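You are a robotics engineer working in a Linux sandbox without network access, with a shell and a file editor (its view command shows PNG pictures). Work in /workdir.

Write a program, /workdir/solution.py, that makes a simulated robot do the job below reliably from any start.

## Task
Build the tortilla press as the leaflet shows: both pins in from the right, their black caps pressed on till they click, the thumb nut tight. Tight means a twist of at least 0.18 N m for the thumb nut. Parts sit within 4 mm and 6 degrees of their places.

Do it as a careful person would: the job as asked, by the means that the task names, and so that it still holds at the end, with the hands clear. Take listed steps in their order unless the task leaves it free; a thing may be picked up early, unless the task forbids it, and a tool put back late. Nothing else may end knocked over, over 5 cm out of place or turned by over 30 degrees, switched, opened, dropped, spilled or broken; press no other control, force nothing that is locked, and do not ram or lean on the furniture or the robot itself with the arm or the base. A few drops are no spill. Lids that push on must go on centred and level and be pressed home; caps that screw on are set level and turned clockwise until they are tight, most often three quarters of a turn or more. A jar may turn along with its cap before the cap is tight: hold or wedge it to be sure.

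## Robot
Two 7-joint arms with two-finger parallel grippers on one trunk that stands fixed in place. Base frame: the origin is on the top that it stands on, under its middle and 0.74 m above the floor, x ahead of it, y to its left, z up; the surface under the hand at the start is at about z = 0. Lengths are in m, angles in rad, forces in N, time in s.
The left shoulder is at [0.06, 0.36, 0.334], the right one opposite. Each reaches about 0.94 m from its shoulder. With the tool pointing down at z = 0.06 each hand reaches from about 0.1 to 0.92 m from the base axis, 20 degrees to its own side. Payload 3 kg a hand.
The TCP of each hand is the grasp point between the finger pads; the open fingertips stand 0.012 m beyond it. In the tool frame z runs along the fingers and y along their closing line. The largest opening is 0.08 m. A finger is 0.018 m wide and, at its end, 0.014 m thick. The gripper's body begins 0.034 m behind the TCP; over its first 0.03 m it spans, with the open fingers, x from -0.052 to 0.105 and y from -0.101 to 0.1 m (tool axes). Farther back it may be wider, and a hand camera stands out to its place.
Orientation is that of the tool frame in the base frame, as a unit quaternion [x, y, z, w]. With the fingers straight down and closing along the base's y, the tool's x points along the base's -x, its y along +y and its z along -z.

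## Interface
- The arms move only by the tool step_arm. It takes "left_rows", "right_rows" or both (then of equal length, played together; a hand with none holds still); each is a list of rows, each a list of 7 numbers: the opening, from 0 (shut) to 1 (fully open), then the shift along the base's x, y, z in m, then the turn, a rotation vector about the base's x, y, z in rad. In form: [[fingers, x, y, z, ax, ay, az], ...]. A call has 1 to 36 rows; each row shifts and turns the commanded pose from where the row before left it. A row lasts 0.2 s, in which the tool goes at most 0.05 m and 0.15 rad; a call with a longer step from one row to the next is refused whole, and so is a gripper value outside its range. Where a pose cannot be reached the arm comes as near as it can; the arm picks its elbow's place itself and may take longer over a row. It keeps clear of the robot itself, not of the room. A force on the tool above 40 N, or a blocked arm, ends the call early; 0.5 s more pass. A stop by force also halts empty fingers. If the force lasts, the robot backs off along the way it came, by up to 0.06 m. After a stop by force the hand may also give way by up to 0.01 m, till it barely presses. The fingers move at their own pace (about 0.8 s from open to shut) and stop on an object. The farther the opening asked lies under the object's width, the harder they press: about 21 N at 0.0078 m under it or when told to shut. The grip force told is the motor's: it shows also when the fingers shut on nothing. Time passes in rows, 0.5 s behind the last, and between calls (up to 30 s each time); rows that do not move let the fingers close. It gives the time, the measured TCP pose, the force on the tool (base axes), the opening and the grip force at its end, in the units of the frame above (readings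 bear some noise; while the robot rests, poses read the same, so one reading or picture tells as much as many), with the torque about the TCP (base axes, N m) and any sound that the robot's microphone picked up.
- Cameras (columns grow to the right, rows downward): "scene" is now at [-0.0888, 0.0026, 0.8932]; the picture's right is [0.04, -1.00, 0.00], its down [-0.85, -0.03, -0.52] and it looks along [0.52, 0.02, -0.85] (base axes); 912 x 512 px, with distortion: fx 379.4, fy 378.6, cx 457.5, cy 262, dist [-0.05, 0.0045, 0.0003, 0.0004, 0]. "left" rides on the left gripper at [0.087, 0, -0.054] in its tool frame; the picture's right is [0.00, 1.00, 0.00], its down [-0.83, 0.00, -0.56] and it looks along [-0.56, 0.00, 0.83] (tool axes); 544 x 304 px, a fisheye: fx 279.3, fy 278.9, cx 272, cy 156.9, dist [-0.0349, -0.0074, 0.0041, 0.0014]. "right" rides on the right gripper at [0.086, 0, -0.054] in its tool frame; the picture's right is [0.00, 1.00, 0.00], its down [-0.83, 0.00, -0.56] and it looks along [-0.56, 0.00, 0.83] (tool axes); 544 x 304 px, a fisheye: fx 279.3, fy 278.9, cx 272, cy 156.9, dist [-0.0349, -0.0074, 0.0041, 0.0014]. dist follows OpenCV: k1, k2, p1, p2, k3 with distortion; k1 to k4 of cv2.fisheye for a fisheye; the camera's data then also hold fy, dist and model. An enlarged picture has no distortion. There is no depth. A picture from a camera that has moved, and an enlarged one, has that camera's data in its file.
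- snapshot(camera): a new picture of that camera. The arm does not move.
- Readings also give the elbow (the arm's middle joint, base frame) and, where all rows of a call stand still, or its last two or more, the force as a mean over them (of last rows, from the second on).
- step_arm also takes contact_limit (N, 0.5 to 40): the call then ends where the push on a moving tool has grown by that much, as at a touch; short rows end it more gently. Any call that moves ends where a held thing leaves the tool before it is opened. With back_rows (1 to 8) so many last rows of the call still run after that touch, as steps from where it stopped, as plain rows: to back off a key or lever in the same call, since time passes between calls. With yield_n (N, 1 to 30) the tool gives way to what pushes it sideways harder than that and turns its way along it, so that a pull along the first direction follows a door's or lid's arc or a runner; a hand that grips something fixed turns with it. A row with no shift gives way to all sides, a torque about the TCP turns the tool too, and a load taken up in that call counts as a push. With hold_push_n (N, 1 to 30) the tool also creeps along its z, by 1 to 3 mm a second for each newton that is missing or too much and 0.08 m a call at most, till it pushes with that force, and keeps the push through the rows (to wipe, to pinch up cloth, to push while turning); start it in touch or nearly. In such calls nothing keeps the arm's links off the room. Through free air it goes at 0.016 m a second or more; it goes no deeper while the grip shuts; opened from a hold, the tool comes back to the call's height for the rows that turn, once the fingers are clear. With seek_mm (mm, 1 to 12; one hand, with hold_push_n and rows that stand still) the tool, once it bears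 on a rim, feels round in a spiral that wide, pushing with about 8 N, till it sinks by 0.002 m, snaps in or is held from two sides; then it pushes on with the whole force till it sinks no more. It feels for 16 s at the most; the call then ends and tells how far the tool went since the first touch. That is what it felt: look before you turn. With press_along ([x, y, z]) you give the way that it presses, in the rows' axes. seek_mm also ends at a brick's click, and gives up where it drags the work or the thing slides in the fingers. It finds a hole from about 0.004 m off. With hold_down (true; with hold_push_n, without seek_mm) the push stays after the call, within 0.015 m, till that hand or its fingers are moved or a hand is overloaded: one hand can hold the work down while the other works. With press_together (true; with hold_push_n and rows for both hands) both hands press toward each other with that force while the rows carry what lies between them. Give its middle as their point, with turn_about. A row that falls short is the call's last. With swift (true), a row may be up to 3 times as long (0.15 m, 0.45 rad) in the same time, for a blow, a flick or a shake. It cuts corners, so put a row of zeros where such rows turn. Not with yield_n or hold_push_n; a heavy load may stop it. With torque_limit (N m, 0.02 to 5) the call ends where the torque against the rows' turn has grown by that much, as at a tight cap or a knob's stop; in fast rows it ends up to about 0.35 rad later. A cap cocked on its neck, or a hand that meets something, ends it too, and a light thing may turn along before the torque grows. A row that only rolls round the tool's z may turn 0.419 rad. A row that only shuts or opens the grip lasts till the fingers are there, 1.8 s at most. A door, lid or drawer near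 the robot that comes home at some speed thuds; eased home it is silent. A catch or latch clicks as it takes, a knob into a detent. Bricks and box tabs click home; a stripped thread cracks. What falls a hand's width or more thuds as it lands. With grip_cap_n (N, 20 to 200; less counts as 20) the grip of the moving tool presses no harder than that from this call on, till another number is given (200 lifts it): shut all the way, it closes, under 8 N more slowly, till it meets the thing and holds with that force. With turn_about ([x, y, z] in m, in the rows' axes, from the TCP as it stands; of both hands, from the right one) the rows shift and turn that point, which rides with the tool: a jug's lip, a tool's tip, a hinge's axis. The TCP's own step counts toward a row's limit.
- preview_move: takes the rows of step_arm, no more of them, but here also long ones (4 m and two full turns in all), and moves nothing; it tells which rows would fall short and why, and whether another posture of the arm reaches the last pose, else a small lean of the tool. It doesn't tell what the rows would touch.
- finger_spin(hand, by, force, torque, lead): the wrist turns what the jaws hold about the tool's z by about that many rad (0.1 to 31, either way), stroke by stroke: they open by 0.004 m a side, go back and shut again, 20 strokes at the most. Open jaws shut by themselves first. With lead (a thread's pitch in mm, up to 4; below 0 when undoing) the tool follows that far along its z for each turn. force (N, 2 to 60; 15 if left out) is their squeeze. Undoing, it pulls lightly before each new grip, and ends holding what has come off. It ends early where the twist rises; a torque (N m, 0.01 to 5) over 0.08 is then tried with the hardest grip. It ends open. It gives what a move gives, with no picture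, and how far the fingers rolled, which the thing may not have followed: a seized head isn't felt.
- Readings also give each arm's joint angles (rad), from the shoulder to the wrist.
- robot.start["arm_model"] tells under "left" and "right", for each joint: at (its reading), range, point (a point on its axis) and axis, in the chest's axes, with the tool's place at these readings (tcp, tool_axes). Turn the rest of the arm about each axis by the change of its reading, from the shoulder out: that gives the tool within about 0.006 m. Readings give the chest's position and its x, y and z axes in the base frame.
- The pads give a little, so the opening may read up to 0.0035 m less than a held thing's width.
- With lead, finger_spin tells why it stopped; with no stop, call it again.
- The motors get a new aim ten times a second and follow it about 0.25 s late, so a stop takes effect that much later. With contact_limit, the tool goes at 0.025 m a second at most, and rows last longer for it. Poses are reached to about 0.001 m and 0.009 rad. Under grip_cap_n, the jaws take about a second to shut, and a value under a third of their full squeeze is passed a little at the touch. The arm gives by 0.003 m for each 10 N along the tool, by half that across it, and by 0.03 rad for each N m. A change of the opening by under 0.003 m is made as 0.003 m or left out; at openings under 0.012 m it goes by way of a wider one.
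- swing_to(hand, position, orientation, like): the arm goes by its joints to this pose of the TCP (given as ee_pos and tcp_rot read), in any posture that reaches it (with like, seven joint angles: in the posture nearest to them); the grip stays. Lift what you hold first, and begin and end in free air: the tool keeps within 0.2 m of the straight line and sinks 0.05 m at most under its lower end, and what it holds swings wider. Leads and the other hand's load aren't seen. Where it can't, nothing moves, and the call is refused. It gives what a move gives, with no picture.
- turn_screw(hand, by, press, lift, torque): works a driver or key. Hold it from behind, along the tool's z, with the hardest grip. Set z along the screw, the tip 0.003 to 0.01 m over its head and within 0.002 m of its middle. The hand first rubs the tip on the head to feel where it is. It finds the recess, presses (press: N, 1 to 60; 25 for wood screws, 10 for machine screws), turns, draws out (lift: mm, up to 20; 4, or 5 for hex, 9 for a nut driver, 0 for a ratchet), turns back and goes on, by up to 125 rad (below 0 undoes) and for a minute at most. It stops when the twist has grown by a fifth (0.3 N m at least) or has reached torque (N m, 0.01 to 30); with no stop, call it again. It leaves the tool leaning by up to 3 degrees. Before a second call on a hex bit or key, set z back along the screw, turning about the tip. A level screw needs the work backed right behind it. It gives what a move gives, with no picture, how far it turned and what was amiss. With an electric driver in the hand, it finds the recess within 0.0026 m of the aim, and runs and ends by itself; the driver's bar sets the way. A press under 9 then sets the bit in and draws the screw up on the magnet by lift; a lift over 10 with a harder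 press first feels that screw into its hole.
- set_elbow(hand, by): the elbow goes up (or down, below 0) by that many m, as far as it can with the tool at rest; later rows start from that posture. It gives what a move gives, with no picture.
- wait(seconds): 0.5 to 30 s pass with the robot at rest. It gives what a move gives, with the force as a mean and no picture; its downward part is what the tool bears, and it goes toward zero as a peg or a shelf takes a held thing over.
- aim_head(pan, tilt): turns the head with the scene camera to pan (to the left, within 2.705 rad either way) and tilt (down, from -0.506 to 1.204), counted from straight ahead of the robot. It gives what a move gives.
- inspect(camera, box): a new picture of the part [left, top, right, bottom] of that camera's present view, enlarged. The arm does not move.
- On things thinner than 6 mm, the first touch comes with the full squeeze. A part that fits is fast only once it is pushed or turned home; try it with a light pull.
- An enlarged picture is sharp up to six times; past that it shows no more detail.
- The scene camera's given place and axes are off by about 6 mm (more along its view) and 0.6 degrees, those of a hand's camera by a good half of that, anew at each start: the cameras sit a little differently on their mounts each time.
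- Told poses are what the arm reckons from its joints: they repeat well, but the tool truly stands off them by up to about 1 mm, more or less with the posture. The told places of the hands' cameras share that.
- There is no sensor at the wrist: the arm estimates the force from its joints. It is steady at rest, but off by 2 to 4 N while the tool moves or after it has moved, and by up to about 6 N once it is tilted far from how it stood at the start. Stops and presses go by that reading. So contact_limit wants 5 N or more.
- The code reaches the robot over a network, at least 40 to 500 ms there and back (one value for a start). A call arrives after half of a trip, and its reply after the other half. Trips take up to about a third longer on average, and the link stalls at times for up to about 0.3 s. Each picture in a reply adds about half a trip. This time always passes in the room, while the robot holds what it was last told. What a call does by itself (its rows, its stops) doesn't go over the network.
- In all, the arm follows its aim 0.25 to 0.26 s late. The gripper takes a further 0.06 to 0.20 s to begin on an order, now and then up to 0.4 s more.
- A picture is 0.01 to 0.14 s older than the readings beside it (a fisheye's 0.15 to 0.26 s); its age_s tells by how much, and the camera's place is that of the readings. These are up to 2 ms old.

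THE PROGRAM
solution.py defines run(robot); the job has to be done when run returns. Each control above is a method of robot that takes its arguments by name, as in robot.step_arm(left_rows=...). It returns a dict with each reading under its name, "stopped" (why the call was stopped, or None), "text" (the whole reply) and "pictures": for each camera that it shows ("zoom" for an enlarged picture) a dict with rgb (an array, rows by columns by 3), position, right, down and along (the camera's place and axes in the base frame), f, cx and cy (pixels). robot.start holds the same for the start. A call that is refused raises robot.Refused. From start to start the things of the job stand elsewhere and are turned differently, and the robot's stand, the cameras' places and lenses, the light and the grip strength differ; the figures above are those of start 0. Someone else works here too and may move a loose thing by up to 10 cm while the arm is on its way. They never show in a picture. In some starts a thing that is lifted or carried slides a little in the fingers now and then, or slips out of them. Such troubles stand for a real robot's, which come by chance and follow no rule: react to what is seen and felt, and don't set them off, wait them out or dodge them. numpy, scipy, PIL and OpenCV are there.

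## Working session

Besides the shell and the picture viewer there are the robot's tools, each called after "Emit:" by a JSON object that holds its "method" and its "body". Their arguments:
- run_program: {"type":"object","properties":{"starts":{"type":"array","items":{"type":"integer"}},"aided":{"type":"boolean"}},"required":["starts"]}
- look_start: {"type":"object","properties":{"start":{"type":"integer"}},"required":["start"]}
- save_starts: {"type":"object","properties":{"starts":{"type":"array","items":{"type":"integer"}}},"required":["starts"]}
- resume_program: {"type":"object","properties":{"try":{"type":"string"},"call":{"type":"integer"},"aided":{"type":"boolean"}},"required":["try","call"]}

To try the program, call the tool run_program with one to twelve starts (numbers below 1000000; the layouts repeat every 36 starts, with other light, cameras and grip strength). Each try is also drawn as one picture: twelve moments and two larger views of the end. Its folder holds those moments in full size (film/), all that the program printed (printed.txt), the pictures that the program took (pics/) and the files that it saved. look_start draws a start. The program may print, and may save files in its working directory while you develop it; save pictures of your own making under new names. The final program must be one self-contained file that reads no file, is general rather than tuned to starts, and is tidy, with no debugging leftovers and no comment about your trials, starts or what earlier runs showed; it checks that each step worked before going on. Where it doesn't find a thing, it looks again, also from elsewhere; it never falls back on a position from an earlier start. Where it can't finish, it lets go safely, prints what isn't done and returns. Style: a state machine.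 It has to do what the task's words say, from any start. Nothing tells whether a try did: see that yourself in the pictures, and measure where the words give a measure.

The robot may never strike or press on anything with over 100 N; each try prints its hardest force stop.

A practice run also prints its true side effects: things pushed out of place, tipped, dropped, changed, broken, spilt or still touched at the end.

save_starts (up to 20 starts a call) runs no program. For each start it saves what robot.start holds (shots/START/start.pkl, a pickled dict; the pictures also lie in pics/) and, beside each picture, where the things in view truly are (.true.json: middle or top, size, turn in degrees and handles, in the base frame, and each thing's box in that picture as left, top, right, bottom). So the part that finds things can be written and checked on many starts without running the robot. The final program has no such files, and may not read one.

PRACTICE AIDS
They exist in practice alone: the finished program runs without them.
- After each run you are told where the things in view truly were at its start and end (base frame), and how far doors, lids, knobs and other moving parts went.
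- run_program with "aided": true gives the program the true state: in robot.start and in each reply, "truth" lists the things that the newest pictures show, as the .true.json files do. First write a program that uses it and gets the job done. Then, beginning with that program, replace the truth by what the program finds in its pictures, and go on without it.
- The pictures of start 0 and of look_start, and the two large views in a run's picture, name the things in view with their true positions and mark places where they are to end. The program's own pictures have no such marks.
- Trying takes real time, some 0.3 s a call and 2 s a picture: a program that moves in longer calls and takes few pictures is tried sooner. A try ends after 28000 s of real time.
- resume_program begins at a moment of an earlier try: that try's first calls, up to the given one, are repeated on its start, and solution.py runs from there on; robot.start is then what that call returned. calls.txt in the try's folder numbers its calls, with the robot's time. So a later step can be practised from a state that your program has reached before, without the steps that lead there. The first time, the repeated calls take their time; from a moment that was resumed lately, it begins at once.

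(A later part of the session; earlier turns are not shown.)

```bash
cd /workdir; cat src/40_find.py src/50_arm.py
```

```text
# ---------------------------------------------------------------- finding things

TONE_SPREAD = np.array([0.085, 0.085, 0.45], np.float32)
DIRECTIONS, GUESSES = 8, 25
SURE, DOUBTFUL = 0.68, 0.5
LOCKED = 1e-5
TABLE = (0.12, -0.5), (0.82, 0.54)


def tones(colours):
    """Redness, blueness and brightness of colours, on log scales."""
    logs = np.log(colours)
    return np.stack([logs[..., 0] - logs[..., 1], logs[..., 2] - logs[..., 1], logs.mean(-1)], -1)


def likeness(measured, tone):
    if tone is None:
        return np.ones(measured.shape[:-1])
    misfit = (measured - np.array(tone, np.float32)) / TONE_SPREAD
    return np.exp(-0.5 * np.einsum('...i,...i', misfit, misfit))


def tones_at(view, points):
    return tones(view.colours(view.project(points)[:, None], 2)[:, 0])


def in_sight(view, points, screen):
    """Which of the points the view shows."""
    seen = view.contains(view.project(points))
    seen[seen] = ~Solids.join([screen, view.screen]).hide(points[seen], view.eye)
    return seen


def edges_found(thing, view, screen, tolerance=0.6 * MM):
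    """How many of the thing's edge points the view bears out, and how many it should show."""
    traced = trace(view, thing, Solids.join([screen, view.screen]))
    if len(traced.points) < 8:
        return 0, 0
    points = apply(thing.pose, traced.points)
    span = max(tolerance * view.scale(points.mean(0)), 1.2)
    offsets, strengths = find_edges(view, view.project(points), traced.normals, 2 * span)
    weights = np.where(traced.outer, 1, 0.5)
    return strengths * np.exp(-0.5 * (offsets / span) ** 2) @ weights, weights.sum()


def support(thing, views, screen, tolerance=0.6 * MM):
    """How well the views bear out a thing's pose: the share of its edges that are there, the share of its
    body that has its colour, and how many whole views of it that is worth."""
    edges, colours, worth = [], [], 0.0
    core = apply(thing.pose, thing.shape.core)
    for view in views:
        seen = in_sight(view, core, screen)
        found, expected = edges_found(thing, view, screen, tolerance)
        if seen.any() and expected:
            edges.append(seen.mean() * found / expected)
            colours.append(seen.mean() * likeness(tones_at(view, core[seen]) - view.white, thing.kind.tone).mean())
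            worth += seen.mean()
    return sum(edges) / max(worth, 1e-6), sum(colours) / max(worth, 1e-6), worth


class Chart:
    """The views from one standpoint, laid flat on the table like a map."""

    PITCH = 1.25 * MM

    def __init__(self, views, low, high):
        self.eye, self.white, self.screen = views[0].eye, views[0].white, views[0].screen
        self.low, self.size = low, np.ceil((high - low) / self.PITCH).astype(int)
        image = np.full((*self.size[::-1], 3), 60, np.float32)
        shown = np.zeros(self.size[::-1], np.uint8)
        for view in sorted(views, key=lambda v: v.f):
            lens = np.array([[view.f, 0, view.centre[0]], [0, view.f, view.centre[1]], [0, 0, 1]])
            ground = np.array([self.PITCH * X, self.PITCH * Y, np.r_[low, 0] - view.eye]).T
            warp = partial(cv2.warpPerspective, M=lens @ view.pose[:3, :3].T @ ground, dsize=tuple(self.size),
                           flags=cv2.INTER_LINEAR | cv2.WARP_INVERSE_MAP, borderMode=cv2.BORDER_TRANSPARENT)
            warp(cv2.GaussianBlur(view.rgb.astype(np.float32), (5, 5), 1) + BLACK_LEVEL, dst=image)
            warp(np.ones(view.size[::-1], np.uint8), dst=shown)
        self.shown = cv2.erode(shown, np.ones((5, 5)), borderValue=0) > 0
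        self.tones = (tones(cv2.blur(image, (3, 3))) - self.white).astype(np.float32)
        mixed = cv2.transform(np.log(image), TONES.T)
        across, down = (cv2.Sobel(mixed, -1, *order, scale=0.25) for order in ((1, 0), (0, 1)))
        total = np.ones((1, 3), np.float32)
        xx, xy, yy = (cv2.transform(a * b, total) for a, b in ((across, across), (across, down), (down, down)))
        strength = (xx + yy) / (xx + yy + (2 * EDGE_CONTRAST) ** 2) * self.shown * 255
        direction = np.round(np.arctan2(2 * xy, xx - yy) / (2 * np.pi) * DIRECTIONS).astype(np.int8) % DIRECTIONS
        sharp = [(strength * (direction == k)).astype(np.uint8) for k in range(DIRECTIONS)]
        self.edges = [np.maximum(sharp[k], np.maximum(sharp[k - 1], sharp[(k + 1) % DIRECTIONS]) // 4 * 3)
                      for k in range(DIRECTIONS)]

    def cells(self, points):
        """Where points appear on the chart."""
        flat = self.eye[:2] + (points[..., :2] - self.eye[:2]) * self.eye[2] / (self.eye[2] - points[..., 2:])
        return (flat - self.low) / self.PITCH

    def indices(self, points):
        cells = np.clip(np.round(self.cells(points)), 0, self.size - 1).astype(np.int32)
        return cells[..., 0] + cells[..., 1] * self.size[0]

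    def unexplained(self, things):
        """The part of the chart that is shown and isn't taken up by these things."""
        mask = self.shown.astype(np.uint8)
        for thing in things:
            for hull in thing.shape.hulls:
                cells = np.round(self.cells(apply(thing.pose, hull))).astype(np.int32)
                cv2.fillConvexPoly(mask, cv2.convexHull(cells), 0)
        return mask

    def prepare(self, kind, step):
        """Lay out what the search for that kind looks up: edges by direction, then its colour."""
        spread = np.ones((max(int(step / self.PITCH) | 1, 3),) * 2, np.uint8)
        colour = (255 * likeness(self.tones, kind.tone) * self.shown).astype(np.uint8)
        self.maps = np.stack([cv2.dilate(e, spread) for e in self.edges] + [colour])

    def hints(self, kind, places, things):
        """How much each place looks like such a thing, by its colour and by edges near it."""
        width = 2 * int(1.3 * kind.shape.solids.halves[0].min() / self.PITCH) + 5
        free = self.unexplained([thing for thing in things if thing.kind.holds])
        busy = cv2.dilate(np.max(self.edges, 0) * free, np.ones((width, width), np.uint8))
        indices = self.indices(places)
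        return np.minimum(self.maps[-1].take(indices) * 2.0, busy.take(indices)) * free.take(indices) / 255

    def scores(self, kind, places, rotations, thorough):
        """How well such a thing would match in each turn (rows) at each place (columns)."""
        middle, indices = places.mean(0), self.indices(places)[:, None]
        scores = []
        for rotation in rotations:
            pose = frame(middle, rotation)
            if not (thorough and scores):
                eye = apply(inverse(pose), self.eye)
                local, tangents, _ = kind.shape.outline(eye)
                keep = np.arange(0, len(local), max(1, len(local) // (140 if thorough else 36)))
                if thorough:
                    lifted = local[keep] + 0.4 * MM * unit(eye - local[keep])
                    keep = keep[~kind.shape.solids.grown(-0.15 * MM).hide(lifted, eye)]
                local = np.concatenate([local[keep], local[keep] + MM * tangents[keep], kind.shape.core[::2], [0 * Z]])
            cells = self.cells(apply(pose, local))
            edge, ahead, core = np.split(cells[:-1] - cells[-1], [len(keep), 2 * len(keep)])
            layers = np.round((np.arctan2(*(ahead - edge).T[::-1]) / np.pi + 0.5) * DIRECTIONS) % DIRECTIONS
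            layers = np.r_[layers, np.full(len(core), DIRECTIONS)]
            columns, rows = np.round(np.concatenate([edge, core])).T
            offsets = (columns + (rows + layers * self.size[1]) * self.size[0]).astype(np.int32)
            weights = np.repeat(np.float32([0.7 / len(edge), 0.3 / len(core)]) / 255, [len(edge), len(core)])
            scores.append(self.maps.take(indices + offsets, mode='clip') @ weights)
        return np.array(scores)


class Search:
    """Looks for things in a set of views, within a part of the table."""

    def __init__(self, world, views, low=TABLE[0], high=TABLE[1], doubt=LOCKED):
        self.world, self.views, self.low, self.high, self.doubt = world, views, np.array(low), np.array(high), doubt

    @cached_property
    def charts(self):
        standpoints = {}
        for view in self.views:
            standpoints.setdefault(id(view.stance), []).append(view)
        return [Chart(group, self.low - 0.17, self.high + 0.17) for group in standpoints.values()]

    def places(self, kind, up):
        """Where the middle of such a thing could be, resting on the table or on what is known."""
        xs, ys = (np.arange(a, b, kind.step) for a, b in zip(self.low, self.high))
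        grid = np.stack([*np.meshgrid(xs, ys), np.zeros((len(ys), len(xs)))], -1)
        heights = np.zeros(grid.shape[:2], int)
        for thing in self.world.things:
            if kind.holds:
                for pose, half in zip(thing.solids.poses, thing.solids.halves):
                    inside = (np.abs((grid - pose[:3, 3]) @ pose[:3, :2]) < half[:2]).all(-1)
                    if pose[2, 2] > 0.99:
                        heights[inside] = np.maximum(heights[inside], round((pose[2, 3] + half[2]) / (2 * MM)))
        width = 2 * int(0.7 * kind.radius / kind.step) + 1
        places = []
        if self.doubt > MM:
            return np.concatenate([grid.reshape(-1, 3) + Z * self.doubt * k for k in (-1.5, 0, 1.5)])
        for level in np.unique(heights[heights < 30]):
            near = cv2.dilate((heights == level).astype(np.uint8), np.ones((width, width), np.uint8)) > 0
            places.append(grid[near & (heights <= level)] + kind.resting(up, Z * 2 * MM * level, 0)[:3, 3])
        return np.concatenate(places)

    def guesses(self, kind):
        """Rough poses for such a thing, the likeliest first."""
        for chart in self.charts:
            chart.prepare(kind, kind.step)
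        rough = sorted((guess for up in kind.rests for guess in self.scan(kind, up)), key=lambda guess: -guess[0])
        for chart in self.charts:
            chart.prepare(kind, kind.step / 3)
        fine = sorted((self.sharpen(kind, pose) for _, pose in rough[:GUESSES]), key=lambda guess: -guess[0])
        distinct = []
        for _, pose in fine:
            if all(np.abs(step_between(pose, other) / np.repeat([kind.step, 0.3], 3)).max() > 1 for other in distinct):
                distinct.append(pose)
        return distinct

    def seen_from(self, kind, places):
        """For each chart (rows), whether it shows each place."""
        seen = np.array([chart.shown.take(chart.indices(places)) for chart in self.charts])
        if kind.holds:
            screen = self.world.solids()
            seen &= [~Solids.join([screen, chart.screen]).hide(places, chart.eye) for chart in self.charts]
        return seen

    def scores(self, kind, places, rotations, seen, thorough=False):
        scores = np.zeros((len(rotations), len(places)), np.float32)
        for chart, shown in zip(self.charts, seen):
            if shown.any():
                scores[:, shown] += chart.scores(kind, places[shown], rotations, thorough)
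        return scores / (seen.sum(0) + 0.3)

    def scan(self, kind, up):
        """The best poses, with their scores, among all places and all turns about the upright."""
        flat = kind.corners - np.outer(kind.corners @ up, up)
        count = int(np.ceil(2 * np.pi * np.linalg.norm(flat, axis=1).max() / (1.5 * kind.step)))
        yaws = np.arange(1 if kind.turned and up[2] else count) * 2 * np.pi / count
        if any(abs(up @ twin[:3, :3] @ up - 1) < 1e-6 for twin in kind.twins[1:]):
            yaws = yaws[yaws < np.pi]
        rotations = [kind.resting(up, 0 * Z, yaw)[:3, :3] for yaw in yaws]
        places = self.places(kind, up)
        hints = np.array([chart.hints(kind, places, self.world.things) if kind.holds else np.ones(len(places))
                          for chart in self.charts])
        places, hints = places[hints.max(0) > 0.5], hints[:, hints.max(0) > 0.5]
        tile = np.clip(0.8 * kind.step / np.ptp(kind.corners @ up), 0.05, 0.3) if kind.holds else 0.3
        tiles = np.round(places / (tile, tile, 0.02)) @ (1, 100, 10000)
        for label in np.unique(tiles):
            group = places[tiles == label]
            seen = self.seen_from(kind, group)
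            keep = (hints[:, tiles == label] * seen).sum(0) > 0.5 * np.maximum(seen.sum(0), 1)
            scores = self.scores(kind, group[keep], rotations, seen[:, keep])
            for _ in range(3):
                if scores.max(initial=0) > 0.2:
                    turned, i = np.unravel_index(scores.argmax(), scores.shape)
                    yield scores[turned, i], frame(group[keep][i], rotations[turned])
                    scores[:, np.linalg.norm(group[keep, :2] - group[keep][i, :2], axis=1) < 3 * kind.step] = 0

    def sharpen(self, kind, pose):
        """The best pose close to a rough one, with its score."""
        offsets = np.arange(-4, 5) * kind.step / 3
        lowest = apply(pose, kind.corners)[:, 2].min()
        lifts = [k * 6 * MM for k in (0, -1, -2, 1) if k == 0 or kind.holds and lowest + k * 6 * MM > -MM]
        places = pose[:3, 3] + np.stack(np.meshgrid(offsets, offsets, lifts), -1).reshape(-1, 3)
        yaws = [0] if kind.turned and abs(pose[2, 2]) > 0.9 else offsets[[4, 1, 2, 3, 5, 6, 7]] * 1.3 / kind.radius
        rotations = [turn(Z * yaw) @ pose[:3, :3] for yaw in yaws]
        seen = self.seen_from(kind, pose[None, :3, 3]).repeat(len(places), 1)
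        scores = self.scores(kind, places, rotations, seen, True)
        turned, i = np.unravel_index(scores.argmax(), scores.shape)
        return scores[turned, i], frame(places[i], rotations[turned])

    def settle(self, kind, pose, reach=None, limber=1):
        """Fit such a thing from that pose on; gives it with its score."""
        screen = self.world.solids()
        thing = Thing(kind, pose)
        views = choose_views(self.views, thing, screen)
        matches, reach = [Match(view, thing) for view in views], reach or 0.5 * kind.step + 2 * MM
        thing.believe((0.02, 0.02, self.doubt), (self.doubt, self.doubt, 10 * DEG))
        fit(matches, [thing], screen, reach * np.array([1, 0.7]))
        if kind.holds:
            thing.believe(3 * MM, limber * 12 * DEG * min(1, 25 * MM / kind.radius))
        fit(matches, [thing], screen, reach * np.array([0.6, 0.4, 0.28, 0.2]))
        return self.rated(thing)

    def rated(self, thing):
        screen = self.world.solids()
        edges, colour, worth = support(thing, choose_views(self.views, thing, screen), screen,
                                       max(MM, 0.009 * thing.kind.radius))
        thing.score = edges * min(1, 0.5 + colour) * min(1, 0.6 + 0.25 * worth)
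        if thing.kind.holds:
            core = apply(thing.pose, thing.shape.core)
            clash = (screen.distances(core).min(0) < -MM) | (core[:, 2] < -MM)
            seated = any(np.linalg.norm(seat[:3, 3] - thing.position) < 4 * MM for seat in self.world.seats(thing.kind))
            thing.score = (thing.score + 0.15 * seated) * (clash.mean() <= (0.55 if seated else 0))
        return thing

    def polished(self, thing):
        """The best fit among the thing, its look-alikes and some leaning poses."""
        kind, best = thing.kind, thing
        others = [thing.pose @ alike for alike in kind.lookalikes]
        if kind.holds and thing.score < SURE:
            others += [nudged(thing.pose, np.r_[0, 0, MM, 22 * DEG * axis]) for axis in (X, Y, -X, -Y)]
        for pose in others:
            other = self.settle(kind, pose, limber=2)
            best = other if other.score > best.score else best
        again = self.settle(kind, best.pose, 2 * MM, limber=2)
        return again if again.score > best.score - 0.03 else best

    def candidates(self, kind):
        """Fitted poses for such a thing: in the seats that are made for it, and wherever else it seems to be."""
        seats = self.world.seats(kind)
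        found = [self.settle(kind, seat, 2 * MM) for seat in seats]
        if sum(thing.score > SURE for thing in found) < self.wanted.count(kind):
            for pose in self.guesses(kind):
                found.append(self.settle(kind, pose))
                sure = [thing.position for thing in found if thing.score > SURE]
                apart = sum(all(np.linalg.norm(p - q) > 10 * MM for q in sure[:i]) for i, p in enumerate(sure))
                if len(found) >= len(seats) + (3 if apart >= self.wanted.count(kind) else 8 if kind.holds else 4):
                    break
        return found

    def find(self, kinds):
        """Look for these things and add them to the world; gives the kinds that weren't found."""
        self.wanted, pool = list(kinds), []
        for kind in dict.fromkeys(kinds):
            pool += self.candidates(kind)
            pool = self.accept(pool, SURE)
        self.accept(pool, DOUBTFUL if kinds[0].holds else 0.4)
        return self.wanted

    def accept(self, pool, least):
        """Take the best candidates into the world, as far as they score that much; gives the others."""
        while pool := sorted((c for c in pool if c.kind in self.wanted and c.score > 0.2), key=lambda c: c.score):
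            best = pool[-1]
            if best.score < least - 0.2:
                break
            if not best.fitted:
                pool[-1] = self.polished(best)
                pool[-1].fitted = True
            elif best.score < least:
                break
            else:
                self.world.things.append(best)
                self.wanted.remove(best.kind)
                reach = best.kind.radius + 0.03
                pool = [self.rated(c) if np.linalg.norm(c.position - best.position) < reach + c.kind.radius else c
                        for c in pool[:-1]]
        return pool


def choose_views(views, thing, screen):
    """From each standpoint the view that shows the most of the thing; for a large one, all that show it."""
    core = apply(thing.pose, thing.shape.core)
    best = {}
    for view in views:
        share = view.contains(view.project(core), 6).mean()
        key = id(view.stance) if thing.kind.radius < 0.07 else id(view)
        if share > 0.2 and (share, view.f) > best.get(key, (0, 0))[:2]:
            best[key] = share, view.f, view
    return [view for _, _, view in best.values() if in_sight(view, core, screen).mean() > 0.2]


def sight_base(views, low, high):
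    """Where the press base seems to be to a camera whose seat isn't known yet; None if it isn't seen."""
    search = Search(World(), views, low, high, doubt=8 * MM)
    fits = [search.settle(BASE, shifted(pose, share * (views[0].eye - pose[:3, 3])))
            for pose in search.guesses(BASE)[:4] for share in (-0.01, 0, 0.01)]
    best = max(fits, key=lambda thing: thing.score, default=None)
    return search.polished(best) if best and best.score > DOUBTFUL else None


def calibrate(views, fixtures, reaches, sightings=()):
    """Adjust the cameras' seats and the places of flat fixtures until all views agree.

    `sightings` tell for some views where they showed the first fixture; the fit starts from there."""
    for thing in fixtures:
        thing.pose = thing.kind.resting(Z, thing.position * (1, 1, 0), np.arctan2(*thing.pose[1::-1, 0]))
        thing.believe((0.02, 0.02, 0.1 * MM), (0.02 * DEG, 0.02 * DEG, 2 * DEG))
    for view, seen in sightings:
        change = fixtures[0].pose @ inverse(seen)
        view.stance.pose = frame(view.stance.position + apply(change, view.eye) - view.eye,
                                 change[:3, :3] @ view.stance.pose[:3, :3])
    matches = [Match(view, thing) for thing in fixtures for view in choose_views(views, thing, Solids())]
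    free = {id(e): e for view, thing in matches for e in (thing, view.mount, view.stance)}
    fit(matches, list(free.values()), Solids(), np.array(reaches) * MM)


def take_white(views, base):
    """Note the tone in which each camera shows the top of the press base."""
    points = apply(base.pose, np.mgrid[-80:81:20, -60:61:20, 33:34].reshape(3, -1).T * MM)
    for white in {id(view.white): view.white for view in views}.values():
        samples = [tones_at(view, points[seen]) for view in views if view.white is white
                   for seen in [in_sight(view, points, Solids())] if seen.any()]
        if samples:
            white[:] = np.median(np.concatenate(samples), 0)


# ---------------------------------------------------------------- the arm's own geometry

def hand_shape():
    shape = Shape(3.2).box((-20, 20), (-101, 101), (-46, -34)).box((-25, 25), (-103, 103), (-68, -46))
    shape.box((-32, 32), (-101, 101), (-108, -68)).box((-53, -30), (-17, 17), (-82, -44))
    shape.box((-37, 37), (-90, -20), (-147, -108)).box((-7, 7), (40, 104), (-127, -108))
    shape.include(Shape(2).box((-13, 13), (-13, 13), (-13, 13)), (93, 0, -65), turn(-34 * DEG * Y))
    shape.include(Shape(3).box((-32, 32), (-5, 5), (-5, 5)), (56, 0, -84), turn(-22 * DEG * Y))
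    return shape.lathe([(46, -175), (46, -108)])


def finger_shape():
    shape = Shape(1.3).box((-9, 9), (0, 15), (3, 12)).box((-9, 9), (0, 18), (-5, 3))
    return shape.box((-10, 10), (4, 22), (-15, -5)).box((-10.5, 10.5), (8, 26), (-34, -15))


HAND, FINGER = hand_shape(), finger_shape()


def finger_poses(width):
    return [frame(Y * width / 2), frame(-Y * width / 2) @ spin(Z, np.pi)]


def hand_solids(width):
    return Solids.join([HAND.solids] + [FINGER.solids.moved(p) for p in finger_poses(width)])


def rotations(axis, angles):
    """Rotation matrices about one axis for many angles."""
    k = np.array([[0, -axis[2], axis[1]], [axis[2], 0, -axis[0]], [-axis[1], axis[0], 0]])
    return np.eye(3) + np.sin(angles)[:, None, None] * k + (1 - np.cos(angles))[:, None, None] * (k @ k)


class Kinematics:
    """Forward and inverse kinematics of one arm for many postures at once, and its links as balls."""

    def __init__(self, model, chest):
        self.at = np.array(model['at'])
        self.low, self.high = np.array(model['range']).T
        self.points = apply(chest, model['point'])
        self.axes = unit(np.array(model['axis'])) @ chest[:3, :3].T
        axes = Rotation.from_matrix(np.array(model['tool_axes']).T).as_matrix()
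        self.tool = chest @ frame(model['tcp'], axes)
        shoulder, upper, elbow, wrist, roll = self.points[[1, 2, 3, 5, 6]]
        bend, flex = self.axes[[3, 5]]
        forearm = self.axes[4] * np.sign(self.axes[4] @ (wrist - elbow))
        down = self.tool[:3, 2]
        knuckle = roll + down * ((wrist - roll) @ down)
        balls = [(1, shoulder + (upper - shoulder) * f, 0.062) for f in (0.35, 0.55, 0.75)]
        balls += [(2, elbow + bend * s, 0.057) for s in (-0.06, 0, 0.06)]
        balls += [(3, wrist - forearm * d, 0.06) for d in (0.33, 0.28, 0.22)]
        balls += [(4, wrist - forearm * d + flex * s, r) for d, s, r in (
            (0.18, 0.045, 0.052), (0.13, 0.075, 0.038), (0.08, 0.085, 0.038), (0, 0.075, 0.057), (0, 0.04, 0.057))]
        balls += [(5, wrist, 0.055), (5, (wrist + knuckle) / 2, 0.055), (5, knuckle + down * 0.005, 0.057),
                  (5, knuckle - down * 0.035, 0.055)]
        self.links, self.centres, self.radii = (np.array(column) for column in zip(*balls))
        foot = Shape(50).lathe([(78, 0), (78, 30), (66, 30), (66, 400)])
        foot.box((-155, 20), (-96, 96), (0, 30)).box((-155, 0), (-70, 70), (0, 130))
        self.column = foot.solids.moved(frame(shoulder * (1, 1, 0)))

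    def chain(self, postures):
        """For each posture, how each link has moved from where the model describes it."""
        postures = np.atleast_2d(postures)
        moves = np.zeros((len(postures), 7, 4, 4))
        moves[..., 3, 3] = 1
        for j in range(7):
            rotation = rotations(self.axes[j], postures[:, j] - self.at[j])
            moves[:, j, :3, :3], moves[:, j, :3, 3] = rotation, self.points[j] - rotation @ self.points[j]
            if j:
                moves[:, j] = moves[:, j - 1] @ moves[:, j]
        return moves

    def poses(self, postures):
        return self.chain(postures)[:, 6] @ self.tool

    def balls(self, postures):
        moves = self.chain(postures)[:, self.links]
        return np.einsum('nbij,bj->nbi', moves[..., :3, :3], self.centres) + moves[..., :3, 3]

    def may_reach(self, goals):
        """Which goals aren't plainly too far away."""
        return np.linalg.norm(goals[:, :3, 3] - 0.207 * goals[:, :3, 2] - self.points[1], axis=1) < 0.8

    def solve(self, goals, seeds, rounds=30, slack=0.08):
        """Postures near the seeds that reach the goals, and which of them do."""
        postures = np.array(np.atleast_2d(seeds), float)
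        goals = np.broadcast_to(goals, (len(postures), 4, 4))
        weights = np.array([1, 1, 1, 0.3, 0.3, 0.3])
        for count in range(rounds + 1):
            moves = self.chain(postures)
            poses = moves[:, 6] @ self.tool
            twist = Rotation.from_matrix(goals[:, :3, :3] @ poses[:, :3, :3].transpose(0, 2, 1)).as_rotvec()
            error = np.c_[goals[:, :3, 3] - poses[:, :3, 3], twist] * weights
            reached = np.linalg.norm(error, axis=1) < 0.3 * MM
            if reached.all() or count == rounds:
                return postures, reached
            axes = np.einsum('njab,jb->nja', moves[..., :3, :3], self.axes)
            points = np.einsum('njab,jb->nja', moves[..., :3, :3], self.points) + moves[..., :3, 3]
            columns = np.concatenate([cross(axes, poses[:, None, :3, 3] - points), axes], 2) * weights
            pinned = (postures <= self.low + slack) | (postures >= self.high - slack)
            for _ in range(2 if pinned.any() else 1):
                gram = columns.transpose(0, 2, 1) @ columns + 2e-4 * np.eye(6)
                change = (columns @ np.linalg.solve(gram, error[..., None]))[..., 0]
                columns = columns * ~(pinned & (change * (postures - (self.low + self.high) / 2) > 0))[..., None]
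            change *= np.minimum(1, 0.5 / np.maximum(np.abs(change).max(1, keepdims=True), 1e-9))
            postures = np.clip(postures + change, self.low + slack, self.high - slack)
```

```bash
cd /workdir; cat src/60_motion.py
```

```text
# ---------------------------------------------------------------- cameras and arms

FULL_OPENING = 0.08
ROOMY = 30 * MM
SETTLE_ROWS = 6
PALE_WOOD = 0.16, -0.31, 4.72
SEEDS = np.array([(0, 0.2, 0, 2, 0, 1, 0)] * 2 + [(-0.64 * side, 0.2, 0.8 * side, 2, 0, 1, 0) for side in (1, -1)]
                 + [(0, 0.3, 0, 2.8, 2.6 * side, 0.1, 0) for side in (1, -1)])
Load = namedtuple('Load', 'thing grasp')


class Trouble(Exception):
    """A step did not work out as meant."""


class Camera:
    """One of the robot's cameras, with the estimate of how it truly sits."""

    def __init__(self, name, picture, carrier, shift, rotation):
        self.name, self.fisheye = name, picture.get('model') == 'fisheye'
        self.lens = np.array([[picture['f'], 0, picture['cx']], [0, picture['fy'], picture['cy']], [0, 0, 1]])
        self.dist, self.size = np.array(picture['dist']), np.array(picture['rgb'].shape[1::-1])
        self.seat = inverse(carrier) @ told_pose(picture)
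        self.mount = Estimate(shift=(shift, shift, 2 * shift), rotation=rotation)
        self.white = np.array(PALE_WOOD, np.float32)

    def pose(self, carrier):
        return carrier @ self.seat @ self.mount.pose

    def pixels(self, carrier, points):
        local = apply(inverse(self.pose(carrier)), points)
        local[:, 2] = np.maximum(local[:, 2], 0.3 * np.linalg.norm(local, axis=1))
        project = cv2.fisheye.projectPoints if self.fisheye else cv2.projectPoints
        return project(local[:, None], np.zeros(3), np.zeros(3), self.lens, self.dist)[0][:, 0]

    def sees(self, carrier, point, screen):
        pixel = self.pixels(carrier, point[None])[0]
        inside = (np.abs(pixel - self.size / 2) < self.size / 2 - 8).all()
        return inside and not screen.hide(point[None], self.pose(carrier)[:3, 3])[0]

    def box(self, carrier, points):
        """The part of the picture that holds the points, or None if they are out of sight."""
        pixels = self.pixels(carrier, points)
        middle = (pixels.min(0) + pixels.max(0)) / 2
        half = np.maximum(np.ptp(pixels, axis=0) / 2, self.size / 14)
        low, high = np.clip([middle - half, middle + half], 0, self.size)
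        return [float(v) for v in (*low, *high)] if min(high - low) > 20 else None


class Arm:
    """One arm: its readings, its motions and the planning of free paths."""

    def __init__(self, cell, name):
        self.cell, self.name = cell, name
        start = cell.readings
        chest = frame(start['chest position'], Rotation.from_matrix(np.array(start['chest axes']).T).as_matrix())
        self.model = Kinematics(start['arm_model'][name], chest)
        self.side = np.sign(self.model.points[0, 1])
        self.camera = Camera(name, start['pictures'][name], self.pose, 2.5 * MM, 0.35 * DEG)
        self.aim, self.opening, self.load, self.exits = self.pose, FULL_OPENING, None, []
        self.berth = frame((0.42, 0.36 * self.side, 0.42), turn(np.pi * Y))
        self.berth_posture = self.postures(self.berth[None], ENVELOPE)[0][0]
        self.parked = self.solids_at(self.berth_posture, self.berth, FULL_OPENING)

    def reading(self, key):
        return np.array(self.cell.readings[f'{self.name}_{key}'])

    @property
    def pose(self):
        return frame(self.reading('ee_pos'), Rotation.from_quat(self.reading('tcp_rot')).as_matrix())

    @property
    def posture(self):
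        return self.reading('joint angles')

    @property
    def width(self):
        return float(self.reading('gripper_width'))

    @property
    def force(self):
        return self.reading('ft_force')

    @property
    def other(self):
        return next(arm for arm in self.cell.arms if arm is not self)

    @property
    def solids(self):
        return self.solids_at(self.posture, self.pose, self.width)

    def solids_at(self, posture, pose, width):
        balls = self.model.balls(posture)[0]
        links = Solids([frame(b) for b in balls], np.repeat(self.model.radii, 3), np.ones(len(balls)))
        return Solids.join([links, self.model.column, hand_solids(width).moved(pose)])

    # -------- moving

    def command(self, control, **arguments):
        """Call one of the robot's controls; tells why it stopped early, if it did."""
        try:
            self.cell.readings = reply = getattr(self.cell.robot, control)(**arguments)
        except self.cell.robot.Refused as refusal:
            raise Trouble(f'{control} was refused: {refusal}') from None
        self.cell.sounds += str(reply.get('heard', ''))
        for arm in self.cell.arms:
            if arm.load:
                arm.load.thing.pose = arm.pose @ arm.load.grasp
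        return reply['stopped']

    def move(self, goal, pace=30 * MM, settle=0, **options):
        """Go straight to the goal, by at most `pace` a row; tells why it stopped early, if it did."""
        start, step = self.aim, step_between(self.aim, goal)
        count = int(np.ceil(max(np.linalg.norm(step[:3]) / pace, np.linalg.norm(step[3:]) / 0.12, 1)))
        steps = [step / count] * count + [np.zeros(6)] * settle
        for first in range(0, len(steps), 36):
            stopped = self.command('step_arm', **self.rows(steps[first:first + 36]), **options)
            if stopped:
                way = unit(step[:3])
                self.aim = frame(start[:3, 3] + way * (step_between(start, self.pose)[:3] @ way), self.pose[:3, :3])
                return stopped
        self.aim = goal
        return None

    def rows(self, steps):
        return {f'{self.name}_rows': [[self.opening / FULL_OPENING, *map(float, step)] for step in steps]}

    def feel_in(self, way, push):
        """Feel round for the hole that the load has missed, and push it in."""
        self.command('step_arm', **self.rows(np.zeros((2, 6))), press_along=way.tolist(), hold_push_n=push, seek_mm=4)
        self.aim = self.pose

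    def go(self, goal, pace=30 * MM, settle=0):
        """Go straight to the goal through what should be free air."""
        stopped = self.move(goal, pace, settle)
        if stopped or distance(self.pose, goal) > 5 * MM:
            self.aim = self.pose
            raise Trouble(f'the {self.name} hand fell short: {stopped}')

    def aim_at(self, goal):
        """Go to the goal and take out what the arm is left short of it."""
        self.go(goal, settle=SETTLE_ROWS)
        error = step_between(self.pose, goal)
        if np.linalg.norm(error[:3]) > 0.7 * MM or np.linalg.norm(error[3:]) > 0.5 * DEG:
            self.move(nudged(goal, error), settle=SETTLE_ROWS)
            self.aim = goal

    def withdraw(self):
        """Go back to free air by the way that was noted on going in."""
        while self.exits:
            self.go(self.exits.pop(0), pace=15 * MM, settle=0 if self.exits else 2)

    def grip(self, opening):
        self.opening = float(np.clip(opening, 0, FULL_OPENING))
        return self.move(self.aim)

    def swing(self, posture, pose):
        stopped = self.command('swing_to', hand=self.name, position=pose[:3, 3].tolist(), like=posture.tolist(),
                               orientation=Rotation.from_matrix(pose[:3, :3]).as_quat().tolist())
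        self.aim = self.pose if stopped else pose
        if stopped:
            raise Trouble(f'the {self.name} arm was stopped on its way: {stopped}')

    def travel(self, posture, pose):
        """Take the tool to a pose in a given posture, round whatever is in the way."""
        *stops, _ = self.route(posture)
        for stop in stops:
            self.swing(stop, self.model.poses(stop)[0])
        self.swing(posture, pose)
        self.command('wait', seconds=0.8)

    # -------- planning

    def obstacles(self, *ignored):
        held = [self.load.thing] if self.load else []
        return Solids.join([self.cell.world.solids(*ignored, *held), self.other.solids])

    def link_gaps(self, postures, solids):
        balls = self.model.balls(postures)
        distances = solids.distances(balls.reshape(-1, 3)).min(0).reshape(balls.shape[:2])
        return (distances - self.model.radii).min(1)

    def hand_gaps(self, poses, solids, width, reach=ROOMY):
        """The room left round the hand's body, and round its fingers."""
        solids = Solids.join([solids, self.model.column])
        fingers = [FINGER.cloud.gaps(poses @ finger, solids, reach) for finger in finger_poses(width)]
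        return HAND.cloud.gaps(poses, solids, reach), np.minimum(*fingers)

    def gaps(self, postures, solids):
        """The room left round the whole arm and its load."""
        poses = self.model.poses(postures)
        gaps = [self.link_gaps(postures, solids), *self.hand_gaps(poses, solids, self.width)]
        if self.load:
            gaps.append(self.load.thing.shape.cloud.gaps(poses @ self.load.grasp, solids, ROOMY))
        return np.min(gaps, 0)

    def strain(self, postures, solids):
        """How awkward postures are; infinite where a link comes too near to something."""
        model = self.model
        slack = np.minimum(postures - model.low, model.high - postures)
        cramped = (np.maximum(0.4 - slack, 0) ** 2).sum(1) * 10
        stretched = np.maximum(0.9 - postures[:, 3], 0) * 3
        gaps = self.link_gaps(postures, solids)
        costs = cramped + stretched + 0.2 * postures[:, 2] ** 2 + np.maximum(1 - gaps / (1.5 * ROOMY), 0) * 2
        return np.where(gaps > 12 * MM, costs + 0.05 * np.abs(postures - self.posture).sum(1), np.inf)

    def postures(self, poses, solids):
        """The least awkward posture for each pose, and its strain."""
        model = self.model
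        reach = poses[:, :3, 3] - 0.2 * poses[:, :3, 2] - model.points[0]
        heading = np.arctan2(reach[:, 1], reach[:, 0])
        count = len(SEEDS) - 2 * (np.linalg.norm(reach[:, :2], axis=1).min() > 0.36)
        seeds = np.tile(SEEDS[:count], (len(poses), 1, 1))
        seeds[..., 0] += heading[:, None] * model.axes[0, 2]
        seeds, goals = seeds.reshape(-1, 7), np.repeat(poses, count, 0)
        seeds[:, 6] = (model.low[6] + model.high[6]) / 2
        tools = model.poses(seeds)
        twist = Rotation.from_matrix(tools[:, :3, :3].transpose(0, 2, 1) @ goals[:, :3, :3]).as_quat(canonical=True)
        roll = 2 * np.arctan2(twist[:, 2], twist[:, 3])
        roll[1::count] -= 2 * np.pi * np.sign(roll[1::count])
        seeds[:, 6] += np.clip(roll, -2.6, 2.6) * np.sign(model.axes[6] @ model.tool[:3, 2])
        postures, reached = model.solve(goals, seeds, 20)
        costs = np.where(reached, self.strain(postures, solids), np.inf).reshape(-1, count)
        return postures.reshape(-1, count, 7)[np.arange(len(poses)), costs.argmin(1)], costs.min(1)

    def route(self, goal):
        """The postures to swing through on the way to the goal posture."""
        solids = self.obstacles()
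        ends = np.array([self.posture, goal])
        end_gaps = self.gaps(ends, solids)
        if self.can_swing(*ends, solids, *end_gaps):
            return [goal]
        random = np.random.default_rng(len(self.cell.readings['text']))
        blend = np.repeat([0, 0.3, 0.5, 0.7, 1], 4)[:, None]
        seeds = ends[0] * (1 - blend) + ends[1] * blend
        poses = self.model.poses(seeds)
        poses[:, 2, 3] += np.tile([0.05, 0.11, 0.2, 0.32], 5)
        nodes = np.concatenate([ends, self.model.solve(poses, seeds)[0]])
        blocked = set()
        for spread in (0.15, 0.3, 0.5, 0.7):
            gaps = self.gaps(nodes, solids)
            lengths = 0.7 + np.abs(nodes[:, None] - nodes[None]).max(2)
            usable = (gaps > 10 * MM) | (np.arange(len(nodes)) < 2)
            lengths[~usable] = lengths[:, ~usable] = np.inf
            for i, j in blocked:
                lengths[i, j] = lengths[j, i] = np.inf
            free = set()
            for _ in range(60):
                before = dijkstra(lengths, indices=1, return_predecessors=True)[1]
                if before[0] < 0:
                    break
                path = [0]
                while path[-1] != 1:
                    path.append(before[path[-1]])
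                for i, j in zip(path, path[1:]):
                    if (i, j) not in free and not self.can_swing(nodes[i], nodes[j], solids, gaps[i], gaps[j]):
                        blocked.add((i, j))
                        lengths[i, j] = lengths[j, i] = np.inf
                        break
                    free.add((i, j))
                else:
                    return list(nodes[path[1:]])
            more = nodes[random.integers(len(nodes), size=40)] + random.normal(0, spread, (40, 7))
            nodes = np.concatenate([nodes, np.clip(more, self.model.low + 0.2, self.model.high - 0.2)])
        raise Trouble(f'no free way for the {self.name} arm')

    def can_swing(self, start, end, solids, start_gap, end_gap):
        blend = np.linspace(0, 1, 3 + int(np.abs(end - start).max() / 0.025))[:, None]
        postures = start + blend * (end - start)
        track = self.model.poses(postures)[:, :3, 3]
        straight = track[0] + blend * (track[-1] - track[0])
        if np.linalg.norm(track - straight, axis=1).max() > 0.15 or track[:, 2].min() < straight[:, 2].min() - 0.03:
            return False
        needed = np.full(len(blend), 18 * MM)
        for posture, gap in ((start, start_gap), (end, end_gap)):
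            needed = np.minimum(needed, min(gap, 0.8 * gap) - 1.5 * MM + 0.04 * np.abs(postures - posture).max(1))
        return all((self.gaps(postures[k::4], solids) >= needed[k::4]).all() for k in (2, 0, 1, 3) if k < len(blend))

    # -------- looking

    def stand_to_see(self, point, range_, heading=None, slant=25 * DEG, ignored=()):
        """Put the camera at that range from the point, looking at it along the heading
        (seen from above) and at the slant from upright, as nearly as the room allows."""
        yaws, slants = (g.ravel() for g in np.meshgrid(np.arange(0, 360, 22.5) * DEG, np.array([5, 20, 35, 50]) * DEG))
        sight = turn(-28 * DEG * Y) @ Z
        poses = np.array([frame(point, turn(Z * yaw) @ turn(Y * (np.pi + 28 * DEG - s)))
                          @ frame(-range_ * sight - self.camera.seat[:3, 3]) for yaw, s in zip(yaws, slants)])
        solids = self.obstacles()
        postures, costs = self.postures(poses, solids)
        costs += 3 * np.abs(slants - slant)
        if heading is not None:
            costs += 4 * (1 - np.cos(yaws - heading))
        screen = self.obstacles(*ignored)
        around = point + 12 * MM * np.array([X, -X, Y, -Y, Z]) + 5 * MM * Z
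        costs += [3 * screen.hide(around, self.camera.pose(pose)[:3, 3]).mean() for pose in poses]
        costs[self.gaps(postures, solids) < 20 * MM] = np.inf
        for best in np.argsort(costs)[:4]:
            if np.isfinite(costs[best]):
                try:
                    return self.travel(postures[best], poses[best])
                except Trouble as trouble:
                    print('another viewpoint is tried:', trouble)
        raise Trouble(f'the {self.name} camera cannot get a view')

    def park(self):
        if np.abs(step_between(self.pose, self.berth)).max() > 0.02:
            self.travel(self.berth_posture, self.berth)

    def look(self, points, stance=None):
        return self.cell.look(self.camera, self.pose, points, stance)


class Cell:
    """The robot, its cameras and what it knows of the table."""

    def __init__(self, robot):
        self.robot, self.readings, self.sounds = robot, robot.start, ''
        self.world = World()
        self.head = Camera('scene', robot.start['pictures']['scene'], np.eye(4), 5 * MM, 0.6 * DEG)
        self.arms = self.left, self.right = Arm(self, 'left'), Arm(self, 'right')
        self.head_stance = Estimate(shift=LOCKED, rotation=LOCKED)

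    def arms_for(self, point):
        """Both arms, the one on the point's side first."""
        return sorted(self.arms, key=lambda arm: -arm.side * point[1])

    def squeeze(self, shift):
        """Shift the right hand by that much, and the left one against it."""
        rows = {}
        for arm, share in ((self.left, -shift), (self.right, shift)):
            rows.update(arm.rows([np.r_[share, 0, 0, 0], np.zeros(6), np.zeros(6)]))
            arm.aim = shifted(arm.aim, share)
        return self.right.command('step_arm', **rows)

    def look(self, camera, carrier, points, stance=None):
        """An enlarged picture that holds the points, or None if they are out of sight."""
        box = camera.box(carrier, points)
        if box is None:
            return None
        picture = self.robot.inspect(camera=camera.name, box=box)['pictures']['zoom']
        view = View(picture, camera, stance or Estimate(), Solids())
        robot = Solids.join([arm.solids for arm in self.arms])
        view.screen = robot.pick(robot.distances(view.eye[None])[:, 0] > 12 * MM)
        return view
```

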